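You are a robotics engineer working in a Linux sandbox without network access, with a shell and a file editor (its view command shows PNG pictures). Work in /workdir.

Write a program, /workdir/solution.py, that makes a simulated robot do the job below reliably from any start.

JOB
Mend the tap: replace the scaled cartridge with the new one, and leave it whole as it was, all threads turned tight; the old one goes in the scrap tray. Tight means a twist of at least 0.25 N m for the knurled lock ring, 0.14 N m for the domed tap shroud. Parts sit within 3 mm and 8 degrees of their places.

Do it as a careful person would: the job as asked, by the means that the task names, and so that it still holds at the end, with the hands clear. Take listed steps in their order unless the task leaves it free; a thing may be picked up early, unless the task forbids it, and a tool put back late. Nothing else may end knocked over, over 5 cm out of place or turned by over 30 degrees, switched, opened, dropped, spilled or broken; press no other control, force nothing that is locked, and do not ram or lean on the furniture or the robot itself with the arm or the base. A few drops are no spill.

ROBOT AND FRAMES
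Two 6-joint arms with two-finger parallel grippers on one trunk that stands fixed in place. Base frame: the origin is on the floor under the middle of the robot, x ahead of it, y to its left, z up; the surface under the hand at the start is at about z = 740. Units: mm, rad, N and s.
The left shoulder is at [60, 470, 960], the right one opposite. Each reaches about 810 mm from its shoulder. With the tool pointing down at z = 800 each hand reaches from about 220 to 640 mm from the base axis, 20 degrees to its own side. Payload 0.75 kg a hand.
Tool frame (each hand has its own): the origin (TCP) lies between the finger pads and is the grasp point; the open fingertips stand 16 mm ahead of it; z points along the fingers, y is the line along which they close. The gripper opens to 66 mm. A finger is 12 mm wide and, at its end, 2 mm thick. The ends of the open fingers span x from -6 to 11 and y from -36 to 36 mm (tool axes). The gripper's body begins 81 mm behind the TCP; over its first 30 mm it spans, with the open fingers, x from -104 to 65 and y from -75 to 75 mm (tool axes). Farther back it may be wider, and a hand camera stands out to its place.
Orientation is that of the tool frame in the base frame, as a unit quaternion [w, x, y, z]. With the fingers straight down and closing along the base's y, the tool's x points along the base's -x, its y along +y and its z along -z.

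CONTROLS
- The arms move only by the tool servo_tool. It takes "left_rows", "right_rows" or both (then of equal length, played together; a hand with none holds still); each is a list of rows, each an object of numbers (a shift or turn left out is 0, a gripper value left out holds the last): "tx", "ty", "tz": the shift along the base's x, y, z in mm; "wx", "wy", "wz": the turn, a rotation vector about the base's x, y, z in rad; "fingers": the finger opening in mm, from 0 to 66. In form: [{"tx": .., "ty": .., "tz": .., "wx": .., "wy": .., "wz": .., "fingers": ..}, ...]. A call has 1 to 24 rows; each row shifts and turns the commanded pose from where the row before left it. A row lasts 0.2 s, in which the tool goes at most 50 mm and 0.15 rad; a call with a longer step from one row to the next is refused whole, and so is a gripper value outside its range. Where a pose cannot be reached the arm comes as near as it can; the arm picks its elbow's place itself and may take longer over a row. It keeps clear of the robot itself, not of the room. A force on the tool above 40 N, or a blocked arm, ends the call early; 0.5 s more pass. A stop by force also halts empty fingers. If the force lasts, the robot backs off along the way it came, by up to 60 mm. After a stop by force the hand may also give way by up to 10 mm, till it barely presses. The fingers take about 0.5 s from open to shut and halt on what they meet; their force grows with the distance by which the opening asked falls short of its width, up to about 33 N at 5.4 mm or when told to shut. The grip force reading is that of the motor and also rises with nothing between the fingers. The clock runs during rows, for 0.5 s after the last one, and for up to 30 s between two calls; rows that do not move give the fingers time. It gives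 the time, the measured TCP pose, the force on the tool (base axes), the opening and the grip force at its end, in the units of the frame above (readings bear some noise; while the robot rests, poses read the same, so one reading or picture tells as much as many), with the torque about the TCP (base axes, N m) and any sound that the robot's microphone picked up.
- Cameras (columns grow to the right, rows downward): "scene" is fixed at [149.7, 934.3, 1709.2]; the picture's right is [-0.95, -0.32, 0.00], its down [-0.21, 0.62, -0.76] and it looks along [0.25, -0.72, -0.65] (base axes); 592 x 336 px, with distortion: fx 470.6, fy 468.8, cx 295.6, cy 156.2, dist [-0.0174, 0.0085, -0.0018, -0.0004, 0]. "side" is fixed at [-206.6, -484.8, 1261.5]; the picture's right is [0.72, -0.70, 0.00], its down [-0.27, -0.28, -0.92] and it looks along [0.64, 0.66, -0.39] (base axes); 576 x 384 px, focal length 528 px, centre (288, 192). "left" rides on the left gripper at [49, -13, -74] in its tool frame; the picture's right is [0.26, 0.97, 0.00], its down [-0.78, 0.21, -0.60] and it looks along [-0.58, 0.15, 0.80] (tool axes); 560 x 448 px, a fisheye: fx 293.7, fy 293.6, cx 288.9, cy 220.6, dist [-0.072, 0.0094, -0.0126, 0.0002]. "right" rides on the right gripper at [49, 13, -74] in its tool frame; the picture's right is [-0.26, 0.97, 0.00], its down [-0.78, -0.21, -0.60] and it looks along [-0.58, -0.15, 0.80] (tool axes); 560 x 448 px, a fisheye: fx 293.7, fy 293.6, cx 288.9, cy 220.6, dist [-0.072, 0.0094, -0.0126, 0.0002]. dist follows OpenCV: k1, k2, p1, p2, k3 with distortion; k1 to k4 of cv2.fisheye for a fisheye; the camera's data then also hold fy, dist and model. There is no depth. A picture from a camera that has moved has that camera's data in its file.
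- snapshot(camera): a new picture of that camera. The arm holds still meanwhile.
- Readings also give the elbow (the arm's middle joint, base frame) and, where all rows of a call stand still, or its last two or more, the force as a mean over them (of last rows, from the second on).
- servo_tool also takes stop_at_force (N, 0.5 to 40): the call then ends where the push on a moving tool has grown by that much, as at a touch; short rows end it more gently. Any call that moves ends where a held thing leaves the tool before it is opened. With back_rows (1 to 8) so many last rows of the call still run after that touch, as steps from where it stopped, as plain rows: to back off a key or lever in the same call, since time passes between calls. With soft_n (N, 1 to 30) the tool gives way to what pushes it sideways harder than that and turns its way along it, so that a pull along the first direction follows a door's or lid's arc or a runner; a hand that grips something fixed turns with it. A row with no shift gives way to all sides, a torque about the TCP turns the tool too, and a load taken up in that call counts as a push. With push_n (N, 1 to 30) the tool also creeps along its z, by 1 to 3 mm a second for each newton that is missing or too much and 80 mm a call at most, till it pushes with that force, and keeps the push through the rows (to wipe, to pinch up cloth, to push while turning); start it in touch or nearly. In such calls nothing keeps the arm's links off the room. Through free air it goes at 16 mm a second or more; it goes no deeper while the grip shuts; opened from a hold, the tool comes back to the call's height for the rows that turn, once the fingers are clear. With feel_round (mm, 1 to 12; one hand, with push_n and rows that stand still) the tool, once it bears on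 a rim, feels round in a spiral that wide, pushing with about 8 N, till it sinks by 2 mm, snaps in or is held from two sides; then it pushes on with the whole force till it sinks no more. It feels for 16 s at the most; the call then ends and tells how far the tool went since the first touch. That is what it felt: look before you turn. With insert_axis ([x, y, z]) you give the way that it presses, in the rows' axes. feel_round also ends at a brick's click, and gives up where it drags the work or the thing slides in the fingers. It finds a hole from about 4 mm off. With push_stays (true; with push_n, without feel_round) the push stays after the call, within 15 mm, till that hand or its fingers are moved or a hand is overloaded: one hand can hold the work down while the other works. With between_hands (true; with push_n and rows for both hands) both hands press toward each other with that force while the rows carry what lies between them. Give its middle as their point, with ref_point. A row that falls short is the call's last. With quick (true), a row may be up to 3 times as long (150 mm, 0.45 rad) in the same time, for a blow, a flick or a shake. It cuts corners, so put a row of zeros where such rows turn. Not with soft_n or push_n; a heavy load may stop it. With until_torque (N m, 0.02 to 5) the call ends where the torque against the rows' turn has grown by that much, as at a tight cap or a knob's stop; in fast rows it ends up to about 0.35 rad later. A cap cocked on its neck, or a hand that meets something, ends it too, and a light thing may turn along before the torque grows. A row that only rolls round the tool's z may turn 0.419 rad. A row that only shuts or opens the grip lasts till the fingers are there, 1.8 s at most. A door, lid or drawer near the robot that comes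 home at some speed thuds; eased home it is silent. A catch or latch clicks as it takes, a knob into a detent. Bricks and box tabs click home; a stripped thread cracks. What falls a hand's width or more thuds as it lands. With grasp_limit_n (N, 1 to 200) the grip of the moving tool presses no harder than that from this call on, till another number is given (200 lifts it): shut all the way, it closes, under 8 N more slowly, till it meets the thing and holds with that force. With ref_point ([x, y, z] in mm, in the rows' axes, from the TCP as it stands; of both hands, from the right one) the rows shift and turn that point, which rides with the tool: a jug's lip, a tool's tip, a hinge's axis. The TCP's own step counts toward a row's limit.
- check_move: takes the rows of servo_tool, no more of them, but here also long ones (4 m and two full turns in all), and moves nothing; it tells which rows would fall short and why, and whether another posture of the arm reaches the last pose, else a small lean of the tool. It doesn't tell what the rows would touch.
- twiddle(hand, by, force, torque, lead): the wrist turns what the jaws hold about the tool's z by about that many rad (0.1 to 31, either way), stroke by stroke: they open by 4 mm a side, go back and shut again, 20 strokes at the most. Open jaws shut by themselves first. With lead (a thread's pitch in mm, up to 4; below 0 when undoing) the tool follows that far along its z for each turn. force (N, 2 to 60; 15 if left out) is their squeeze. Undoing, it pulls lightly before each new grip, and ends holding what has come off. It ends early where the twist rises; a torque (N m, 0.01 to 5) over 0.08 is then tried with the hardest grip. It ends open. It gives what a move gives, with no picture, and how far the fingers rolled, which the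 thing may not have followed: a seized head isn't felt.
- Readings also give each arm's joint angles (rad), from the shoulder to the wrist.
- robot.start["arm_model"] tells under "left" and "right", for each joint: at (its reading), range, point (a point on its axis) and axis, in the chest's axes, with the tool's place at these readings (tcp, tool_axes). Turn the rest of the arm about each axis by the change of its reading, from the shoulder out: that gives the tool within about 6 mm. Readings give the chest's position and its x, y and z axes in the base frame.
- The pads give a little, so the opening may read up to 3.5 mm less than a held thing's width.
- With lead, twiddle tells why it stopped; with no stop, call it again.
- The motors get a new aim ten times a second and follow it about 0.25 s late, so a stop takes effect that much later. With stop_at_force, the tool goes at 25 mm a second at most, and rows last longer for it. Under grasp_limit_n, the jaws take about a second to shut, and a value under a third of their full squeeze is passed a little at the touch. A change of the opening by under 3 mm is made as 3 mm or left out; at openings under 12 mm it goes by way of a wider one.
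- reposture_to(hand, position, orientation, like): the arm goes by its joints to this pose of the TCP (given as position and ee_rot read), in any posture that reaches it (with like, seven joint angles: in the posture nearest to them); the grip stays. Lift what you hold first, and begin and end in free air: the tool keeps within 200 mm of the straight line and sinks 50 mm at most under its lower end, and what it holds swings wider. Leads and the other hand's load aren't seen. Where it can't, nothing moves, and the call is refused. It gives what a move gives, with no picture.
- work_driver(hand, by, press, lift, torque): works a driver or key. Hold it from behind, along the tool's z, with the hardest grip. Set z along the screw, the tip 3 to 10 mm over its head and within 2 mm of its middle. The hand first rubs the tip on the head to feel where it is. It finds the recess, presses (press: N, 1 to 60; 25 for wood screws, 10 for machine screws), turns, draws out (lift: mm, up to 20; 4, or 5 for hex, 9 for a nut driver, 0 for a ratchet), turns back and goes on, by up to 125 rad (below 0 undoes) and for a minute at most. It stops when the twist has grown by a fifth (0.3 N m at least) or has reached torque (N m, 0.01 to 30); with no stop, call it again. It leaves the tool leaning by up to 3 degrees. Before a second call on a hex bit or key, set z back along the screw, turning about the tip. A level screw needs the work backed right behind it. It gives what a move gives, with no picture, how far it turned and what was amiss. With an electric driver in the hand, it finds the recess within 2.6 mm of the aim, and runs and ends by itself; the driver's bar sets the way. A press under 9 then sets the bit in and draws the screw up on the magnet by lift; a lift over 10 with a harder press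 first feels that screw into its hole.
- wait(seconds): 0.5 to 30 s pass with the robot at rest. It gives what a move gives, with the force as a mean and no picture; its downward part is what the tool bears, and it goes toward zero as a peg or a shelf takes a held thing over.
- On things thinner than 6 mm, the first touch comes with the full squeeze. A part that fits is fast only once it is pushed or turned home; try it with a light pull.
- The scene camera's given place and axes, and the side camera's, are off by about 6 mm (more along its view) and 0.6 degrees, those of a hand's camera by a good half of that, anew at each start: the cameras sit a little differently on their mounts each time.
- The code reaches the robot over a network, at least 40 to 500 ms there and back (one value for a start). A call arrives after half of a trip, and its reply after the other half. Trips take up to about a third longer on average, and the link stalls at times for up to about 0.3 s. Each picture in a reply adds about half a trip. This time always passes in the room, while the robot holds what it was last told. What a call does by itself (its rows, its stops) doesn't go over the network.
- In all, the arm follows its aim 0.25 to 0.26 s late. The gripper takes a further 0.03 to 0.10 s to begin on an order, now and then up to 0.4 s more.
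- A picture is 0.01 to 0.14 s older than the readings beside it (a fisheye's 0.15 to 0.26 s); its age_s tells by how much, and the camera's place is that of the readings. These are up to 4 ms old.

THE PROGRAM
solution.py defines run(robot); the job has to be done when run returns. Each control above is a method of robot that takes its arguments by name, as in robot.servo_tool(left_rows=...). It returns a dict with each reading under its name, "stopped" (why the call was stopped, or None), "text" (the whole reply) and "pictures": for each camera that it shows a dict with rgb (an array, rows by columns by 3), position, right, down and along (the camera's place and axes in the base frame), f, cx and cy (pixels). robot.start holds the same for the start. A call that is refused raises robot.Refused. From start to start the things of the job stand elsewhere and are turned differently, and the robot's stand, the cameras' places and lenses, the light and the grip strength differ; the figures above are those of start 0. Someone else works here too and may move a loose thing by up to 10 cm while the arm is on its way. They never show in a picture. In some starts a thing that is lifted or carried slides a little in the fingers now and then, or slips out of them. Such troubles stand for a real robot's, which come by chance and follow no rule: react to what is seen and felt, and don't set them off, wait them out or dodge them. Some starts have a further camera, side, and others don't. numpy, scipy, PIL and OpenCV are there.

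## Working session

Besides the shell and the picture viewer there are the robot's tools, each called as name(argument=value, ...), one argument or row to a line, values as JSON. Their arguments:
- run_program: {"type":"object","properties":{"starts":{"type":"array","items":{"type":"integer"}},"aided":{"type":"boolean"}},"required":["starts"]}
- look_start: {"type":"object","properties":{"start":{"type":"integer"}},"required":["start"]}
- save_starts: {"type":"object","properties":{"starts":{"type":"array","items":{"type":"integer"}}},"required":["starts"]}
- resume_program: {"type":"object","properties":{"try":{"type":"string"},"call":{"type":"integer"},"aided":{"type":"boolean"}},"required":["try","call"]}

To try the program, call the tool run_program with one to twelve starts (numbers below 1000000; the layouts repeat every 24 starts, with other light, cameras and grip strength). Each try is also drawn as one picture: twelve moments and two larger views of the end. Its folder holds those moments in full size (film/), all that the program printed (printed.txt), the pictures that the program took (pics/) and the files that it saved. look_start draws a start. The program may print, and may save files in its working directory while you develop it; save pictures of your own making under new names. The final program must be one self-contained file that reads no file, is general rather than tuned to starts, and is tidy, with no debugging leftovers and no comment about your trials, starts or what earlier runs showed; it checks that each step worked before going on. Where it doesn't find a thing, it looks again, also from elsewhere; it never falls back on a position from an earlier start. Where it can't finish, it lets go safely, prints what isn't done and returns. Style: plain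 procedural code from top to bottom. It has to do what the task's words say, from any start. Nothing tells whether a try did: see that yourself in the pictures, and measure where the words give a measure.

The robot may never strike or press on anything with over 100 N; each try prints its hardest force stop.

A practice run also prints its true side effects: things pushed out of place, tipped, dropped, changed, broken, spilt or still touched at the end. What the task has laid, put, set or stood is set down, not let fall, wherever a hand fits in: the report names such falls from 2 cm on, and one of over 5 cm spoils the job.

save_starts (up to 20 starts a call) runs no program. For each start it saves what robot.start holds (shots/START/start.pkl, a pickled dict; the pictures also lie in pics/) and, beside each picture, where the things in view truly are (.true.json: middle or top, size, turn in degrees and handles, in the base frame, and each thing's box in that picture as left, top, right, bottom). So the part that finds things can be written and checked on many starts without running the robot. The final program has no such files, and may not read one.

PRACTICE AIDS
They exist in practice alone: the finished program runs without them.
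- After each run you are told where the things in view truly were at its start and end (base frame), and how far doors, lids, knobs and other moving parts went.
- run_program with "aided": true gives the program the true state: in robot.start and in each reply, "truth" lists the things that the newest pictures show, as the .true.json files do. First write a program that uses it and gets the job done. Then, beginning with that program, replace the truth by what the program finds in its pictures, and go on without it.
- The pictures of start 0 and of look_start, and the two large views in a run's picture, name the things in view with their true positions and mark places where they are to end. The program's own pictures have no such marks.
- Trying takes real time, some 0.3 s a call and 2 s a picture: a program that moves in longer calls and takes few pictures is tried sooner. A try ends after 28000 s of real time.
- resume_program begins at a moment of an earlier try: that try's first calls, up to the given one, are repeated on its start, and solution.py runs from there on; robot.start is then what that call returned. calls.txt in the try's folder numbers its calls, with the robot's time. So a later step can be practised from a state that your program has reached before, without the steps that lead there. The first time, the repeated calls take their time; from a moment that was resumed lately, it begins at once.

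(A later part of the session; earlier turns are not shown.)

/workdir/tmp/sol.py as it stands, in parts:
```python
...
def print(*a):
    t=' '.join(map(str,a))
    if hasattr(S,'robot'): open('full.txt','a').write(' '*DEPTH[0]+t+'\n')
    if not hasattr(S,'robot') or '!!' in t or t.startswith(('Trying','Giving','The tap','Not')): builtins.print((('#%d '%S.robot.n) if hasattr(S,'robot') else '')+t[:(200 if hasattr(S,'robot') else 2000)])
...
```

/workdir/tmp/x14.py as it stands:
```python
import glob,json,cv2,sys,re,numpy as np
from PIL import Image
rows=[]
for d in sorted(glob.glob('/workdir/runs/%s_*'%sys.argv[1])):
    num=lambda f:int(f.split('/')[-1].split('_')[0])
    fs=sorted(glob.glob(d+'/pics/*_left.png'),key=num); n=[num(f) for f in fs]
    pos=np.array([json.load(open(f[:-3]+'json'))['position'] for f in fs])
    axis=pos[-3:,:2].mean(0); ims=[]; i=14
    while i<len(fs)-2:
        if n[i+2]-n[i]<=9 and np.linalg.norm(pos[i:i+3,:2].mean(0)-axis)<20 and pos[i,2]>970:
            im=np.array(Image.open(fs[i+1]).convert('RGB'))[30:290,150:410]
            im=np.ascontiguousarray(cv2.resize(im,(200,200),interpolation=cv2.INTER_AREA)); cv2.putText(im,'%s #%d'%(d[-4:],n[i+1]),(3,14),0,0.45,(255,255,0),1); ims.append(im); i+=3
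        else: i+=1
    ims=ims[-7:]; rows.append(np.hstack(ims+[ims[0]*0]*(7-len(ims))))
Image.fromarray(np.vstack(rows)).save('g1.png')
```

View /workdir/tmp/g1.png

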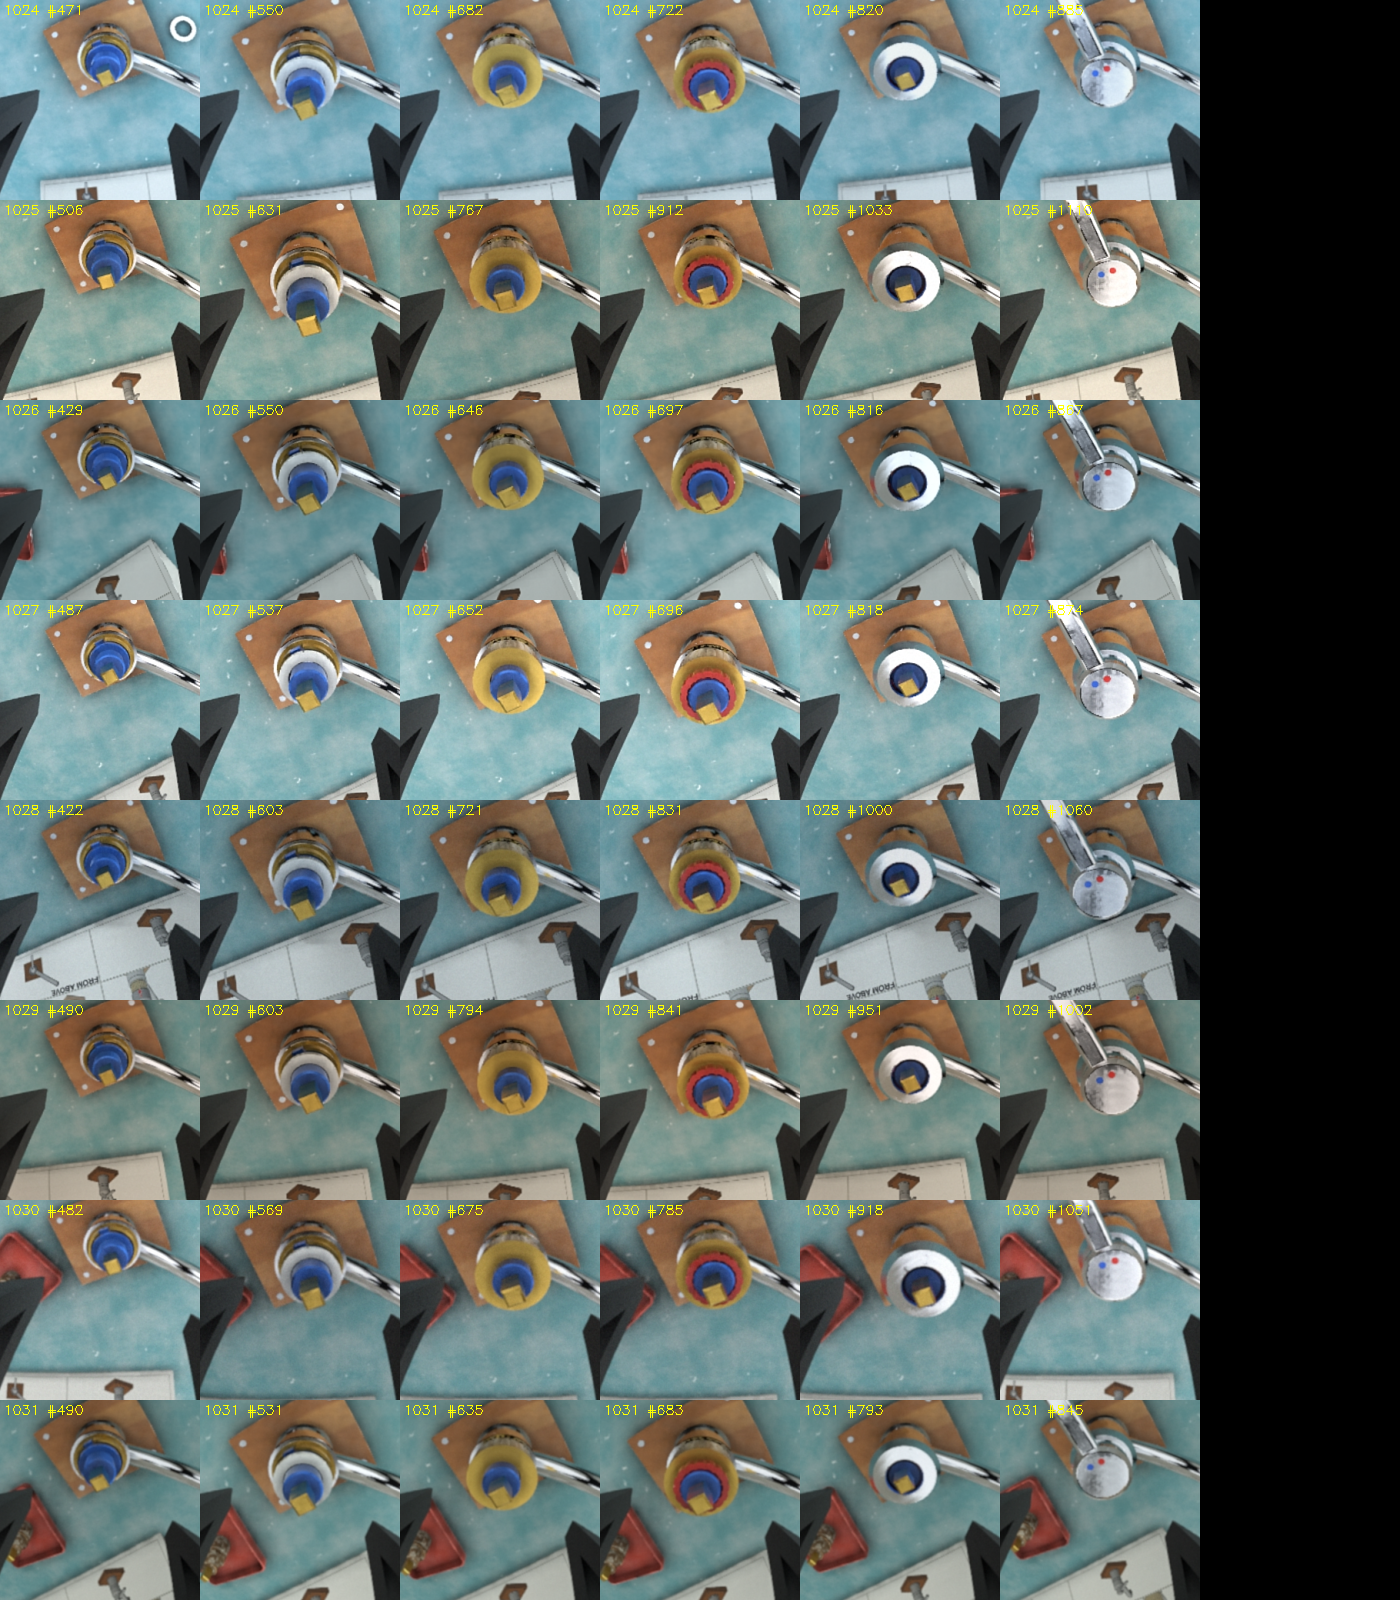

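View /workdir/tmp/g2.png

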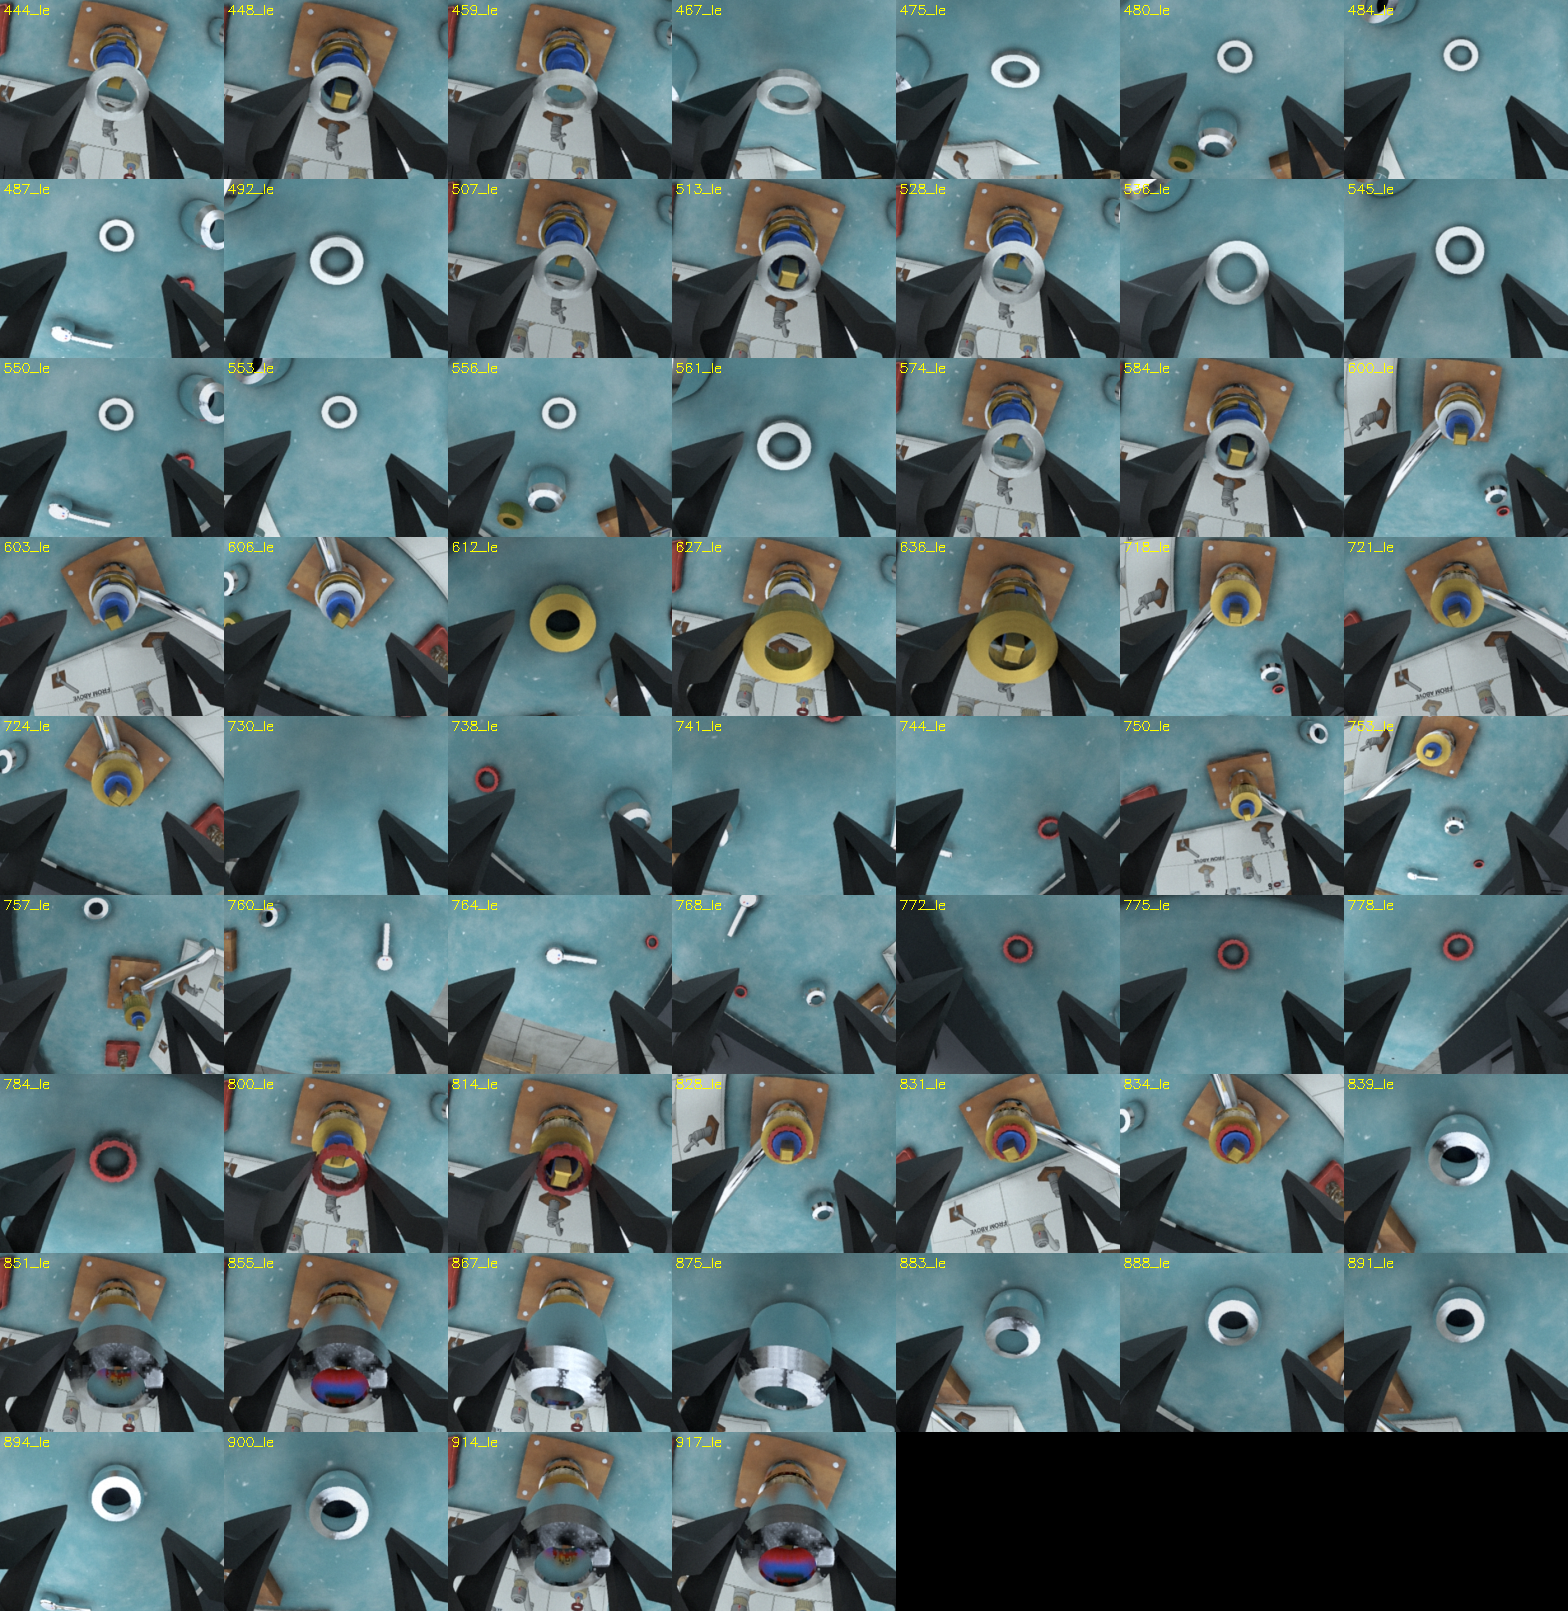

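run_program(
  starts=[1032,1033,1034,1035,1036,1037,1038,1039],
  aided=false,
)

```text
start 1032: the program ran to its end; ended at 1418 s after 762 calls; force stops 1, the hardest at 40 N; side effects: none; picture: runs/059_start1032/film.png
truly, at the start (base frame, mm): new cartridge middle [296.0, 103.0, 779.0], turned 90.0 degrees; domed tap shroud middle [470.0, 135.0, 864.0], turned -90.0 degrees; tap lever middle [434.0, 135.0, 902.0], turned -90.0 degrees; scrap tray top [475.0, -140.0, 744.0], turned -90.0 degrees; scrap tray middle [475.0, -140.0, 751.0], turned -90.0 degrees; tap leaflet middle [697.0, 39.0, 873.0], turned -106.0 degrees
truly, at the end (base frame, mm): new cartridge middle [469.0, 135.0, 865.0], turned -88.0 degrees; domed tap shroud middle [470.0, 135.0, 864.0], turned 177.0 degrees; tap lever middle [434.0, 134.0, 902.0], turned -89.0 degrees; scaled cartridge middle [476.0, -141.0, 783.0], turned 93.0 degrees; scrap tray top [475.0, -140.0, 744.0], turned -90.0 degrees; scrap tray middle [475.0, -140.0, 751.0], turned -90.0 degrees
The tap is mended.

start 1033: the program ran to its end; ended at 1520 s after 822 calls; force stops 0; side effects: none; picture: runs/059_start1033/film.png
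truly, at the start (base frame, mm): new cartridge middle [473.0, 24.0, 779.0], turned -79.0 degrees; domed tap shroud middle [470.0, 135.0, 864.0], turned -90.0 degrees; tap lever middle [434.0, 135.0, 902.0], turned -90.0 degrees; scrap tray top [467.0, -95.0, 744.0], turned -177.0 degrees; scrap tray middle [467.0, -95.0, 751.0], turned -177.0 degrees
truly, at the end (base frame, mm): new cartridge middle [468.0, 135.0, 865.0], turned -90.0 degrees; domed tap shroud middle [470.0, 135.0, 864.0], turned -178.0 degrees; tap lever middle [434.0, 135.0, 902.0], turned -90.0 degrees; scaled cartridge middle [465.0, -94.0, 783.0], turned -167.0 degrees; scrap tray top [467.0, -95.0, 744.0], turned -177.0 degrees; scrap tray middle [467.0, -95.0, 751.0], turned -177.0 degrees
The tap is mended.

start 1034: the program ran to its end; ended at 1531 s after 839 calls; force stops 0; side effects: none; picture: runs/059_start1034/film.png
truly, at the start (base frame, mm): new cartridge middle [477.0, -20.0, 779.0], turned 154.0 degrees; domed tap shroud middle [470.0, 135.0, 864.0], turned -90.0 degrees; tap lever middle [434.0, 135.0, 902.0], turned -90.0 degrees; scrap tray top [475.0, -140.0, 744.0], turned -90.0 degrees; scrap tray middle [475.0, -140.0, 751.0], turned -90.0 degrees
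truly, at the end (base frame, mm): new cartridge middle [468.0, 135.0, 865.0], turned -86.0 degrees; domed tap shroud middle [470.0, 135.0, 864.0], turned -178.0 degrees; tap lever middle [434.0, 135.0, 902.0], turned -90.0 degrees; scaled cartridge middle [476.0, -137.0, 783.0], turned -169.0 degrees; scrap tray top [475.0, -140.0, 744.0], turned -90.0 degrees; scrap tray middle [475.0, -140.0, 751.0], turned -90.0 degrees
The tap is mended.

start 1035: the program ran to its end; ended at 1478 s after 830 calls; force stops 0; side effects: none; picture: runs/059_start1035/film.png
truly, at the start (base frame, mm): new cartridge middle [438.0, 13.0, 779.0], turned -158.0 degrees; domed tap shroud middle [470.0, 135.0, 864.0], turned -90.0 degrees; tap lever middle [434.0, 135.0, 902.0], turned -90.0 degrees; scrap tray top [475.0, -140.0, 744.0], turned -90.0 degrees; scrap tray middle [475.0, -140.0, 751.0], turned -90.0 degrees
truly, at the end (base frame, mm): new cartridge middle [468.0, 135.0, 865.0], turned -90.0 degrees; domed tap shroud middle [470.0, 135.0, 864.0], turned 169.0 degrees; tap lever middle [434.0, 135.0, 902.0], turned -89.0 degrees; scaled cartridge middle [472.0, -142.0, 783.0], turned -168.0 degrees; scrap tray top [475.0, -140.0, 744.0], turned -90.0 degrees; scrap tray middle [475.0, -140.0, 751.0], turned -90.0 degrees
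The tap is mended.

start 1036: the program ran to its end; ended at 1521 s after 858 calls; force stops 1, the hardest at 41 N; side effects: none; picture: runs/059_start1036/film.png
truly, at the start (base frame, mm): new cartridge middle [490.0, 20.0, 779.0], turned -128.0 degrees; domed tap shroud middle [470.0, 135.0, 864.0], turned -90.0 degrees; tap lever middle [434.0, 135.0, 902.0], turned -90.0 degrees; scrap tray top [475.0, -140.0, 744.0], turned -90.0 degrees; scrap tray middle [475.0, -140.0, 751.0], turned -90.0 degrees
truly, at the end (base frame, mm): new cartridge middle [469.0, 135.0, 865.0], turned -87.0 degrees; domed tap shroud middle [470.0, 135.0, 864.0], turned 179.0 degrees; tap lever middle [434.0, 135.0, 902.0], turned -91.0 degrees; scaled cartridge middle [475.0, -137.0, 783.0], turned -172.0 degrees; scrap tray top [475.0, -140.0, 744.0], turned -90.0 degrees; scrap tray middle [475.0, -140.0, 751.0], turned -90.0 degrees
The tap is mended.

start 1037: the program ran to its end; ended at 1464 s after 763 calls; force stops 0; side effects: none; picture: runs/059_start1037/film.png
truly, at the start (base frame, mm): new cartridge middle [398.0, 183.0, 779.0], turned 13.0 degrees; domed tap shroud middle [470.0, 135.0, 864.0], turned -90.0 degrees; tap lever middle [434.0, 135.0, 902.0], turned -90.0 degrees; scrap tray top [475.0, -140.0, 744.0], turned -90.0 degrees; scrap tray middle [475.0, -140.0, 751.0], turned -90.0 degrees
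truly, at the end (base frame, mm): new cartridge middle [469.0, 135.0, 865.0], turned -91.0 degrees; domed tap shroud middle [470.0, 135.0, 864.0], turned 167.0 degrees; tap lever middle [434.0, 134.0, 902.0], turned -89.0 degrees; scaled cartridge middle [475.0, -134.0, 783.0], turned -174.0 degrees; scrap tray top [475.0, -140.0, 744.0], turned -90.0 degrees; scrap tray middle [475.0, -140.0, 751.0], turned -90.0 degrees
The tap is mended.

start 1038: the program ran to its end; ended at 1448 s after 806 calls; force stops 0; side effects: none; picture: runs/059_start1038/film.png
truly, at the start (base frame, mm): new cartridge middle [362.0, 103.0, 779.0], turned 105.0 degrees; domed tap shroud middle [470.0, 135.0, 864.0], turned -90.0 degrees; tap lever middle [434.0, 135.0, 902.0], turned -90.0 degrees; scrap tray top [475.0, -140.0, 744.0], turned -90.0 degrees; scrap tray middle [475.0, -140.0, 751.0], turned -90.0 degrees; tap leaflet middle [734.0, -81.0, 873.0], turned -104.0 degrees
truly, at the end (base frame, mm): new cartridge middle [469.0, 135.0, 865.0], turned -90.0 degrees; domed tap shroud middle [470.0, 135.0, 864.0], turned 161.0 degrees; tap lever middle [434.0, 135.0, 902.0], turned -90.0 degrees; scaled cartridge middle [476.0, -137.0, 783.0], turned -173.0 degrees; scrap tray top [475.0, -140.0, 744.0], turned -90.0 degrees; scrap tray middle [475.0, -140.0, 751.0], turned -90.0 degrees
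The tap is mended.

start 1039: the program ran to its end; ended at 1942 s after 861 calls; force stops 0; side effects: none; picture: runs/059_start1039/film.png
truly, at the start (base frame, mm): new cartridge middle [374.0, -59.0, 779.0], turned 123.0 degrees; domed tap shroud middle [470.0, 135.0, 864.0], turned -90.0 degrees; tap lever middle [434.0, 135.0, 902.0], turned -90.0 degrees; scrap tray top [504.0, -6.0, 744.0], turned 11.0 degrees; scrap tray middle [504.0, -6.0, 751.0], turned 11.0 degrees
truly, at the end (base frame, mm): new cartridge middle [469.0, 135.0, 865.0], turned -92.0 degrees; domed tap shroud middle [470.0, 135.0, 864.0], turned 167.0 degrees; tap lever middle [434.0, 135.0, 902.0], turned -91.0 degrees; scaled cartridge middle [501.0, 0.0, 783.0], turned -178.0 degrees; scrap tray top [504.0, -6.0, 744.0], turned 10.0 degrees
The tap is mended.
```

```bash
cd /workdir; cmp solution.py tmp/final_v3.py && echo same; wc -l solution.py; python -c "import ast;ast.parse(open('solution.py').read());print('ok')"; cd tmp; python x14.py 059; ls -la g1.png
```

```text
same
1780 solution.py
ok
-rw-r--r-- 1 agent agent 2682209 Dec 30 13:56 g1.png
```

View /workdir/tmp/g1.png

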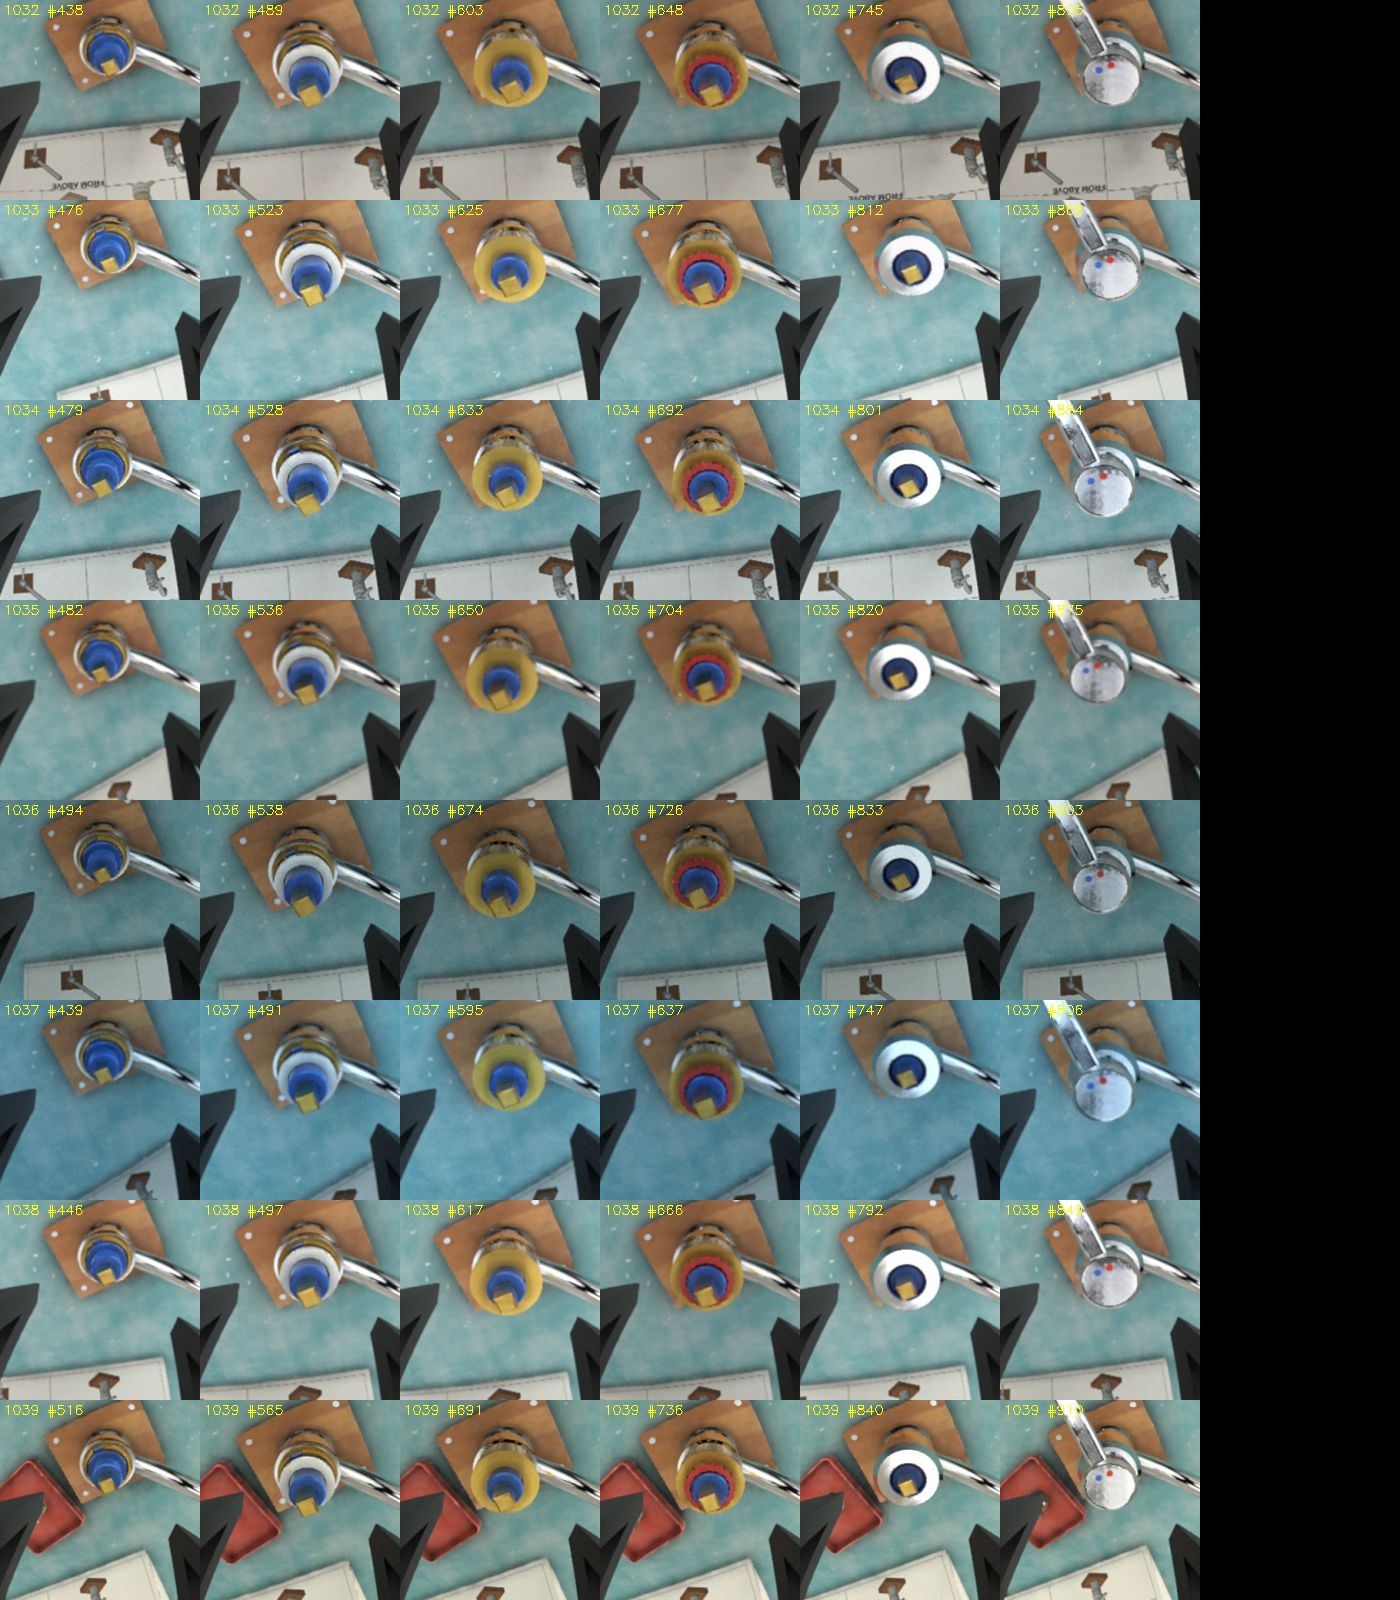

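```bash
cd /workdir; grep -n -i -E "open\(|imwrite|pickle|truth|np\.save|np\.load|debug|TODO|start [0-9]|trial" solution.py | head -20; cat tmp/x14.py | head -40; ls | head -40
```

```text
import glob,json,cv2,sys,re,numpy as np
from PIL import Image
rows=[]
for d in sorted(glob.glob('/workdir/runs/%s_*'%sys.argv[1])):
    num=lambda f:int(f.split('/')[-1].split('_')[0])
    fs=sorted(glob.glob(d+'/pics/*_left.png'),key=num); n=[num(f) for f in fs]
    pos=np.array([json.load(open(f[:-3]+'json'))['position'] for f in fs])
    axis=pos[-3:,:2].mean(0); ims=[]; i=14
    while i<len(fs)-2:
        if n[i+2]-n[i]<=9 and np.linalg.norm(pos[i:i+3,:2].mean(0)-axis)<20 and pos[i,2]>970:
            im=np.array(Image.open(fs[i+1]).convert('RGB'))[30:290,150:410]
            im=np.ascontiguousarray(cv2.resize(im,(200,200),interpolation=cv2.INTER_AREA)); cv2.putText(im,'%s #%d'%(d[-4:],n[i+1]),(3,14),0,0.45,(255,255,0),1); ims.append(im); i+=3
        else: i+=1
    ims=ims[-7:]; rows.append(np.hstack(ims+[ims[0]*0]*(7-len(ims))))
Image.fromarray(np.vstack(rows)).save('g1.png')
build.sh
old
pics
runs
shots
solution.py
src
src_bak_0330
start0
tmp
```

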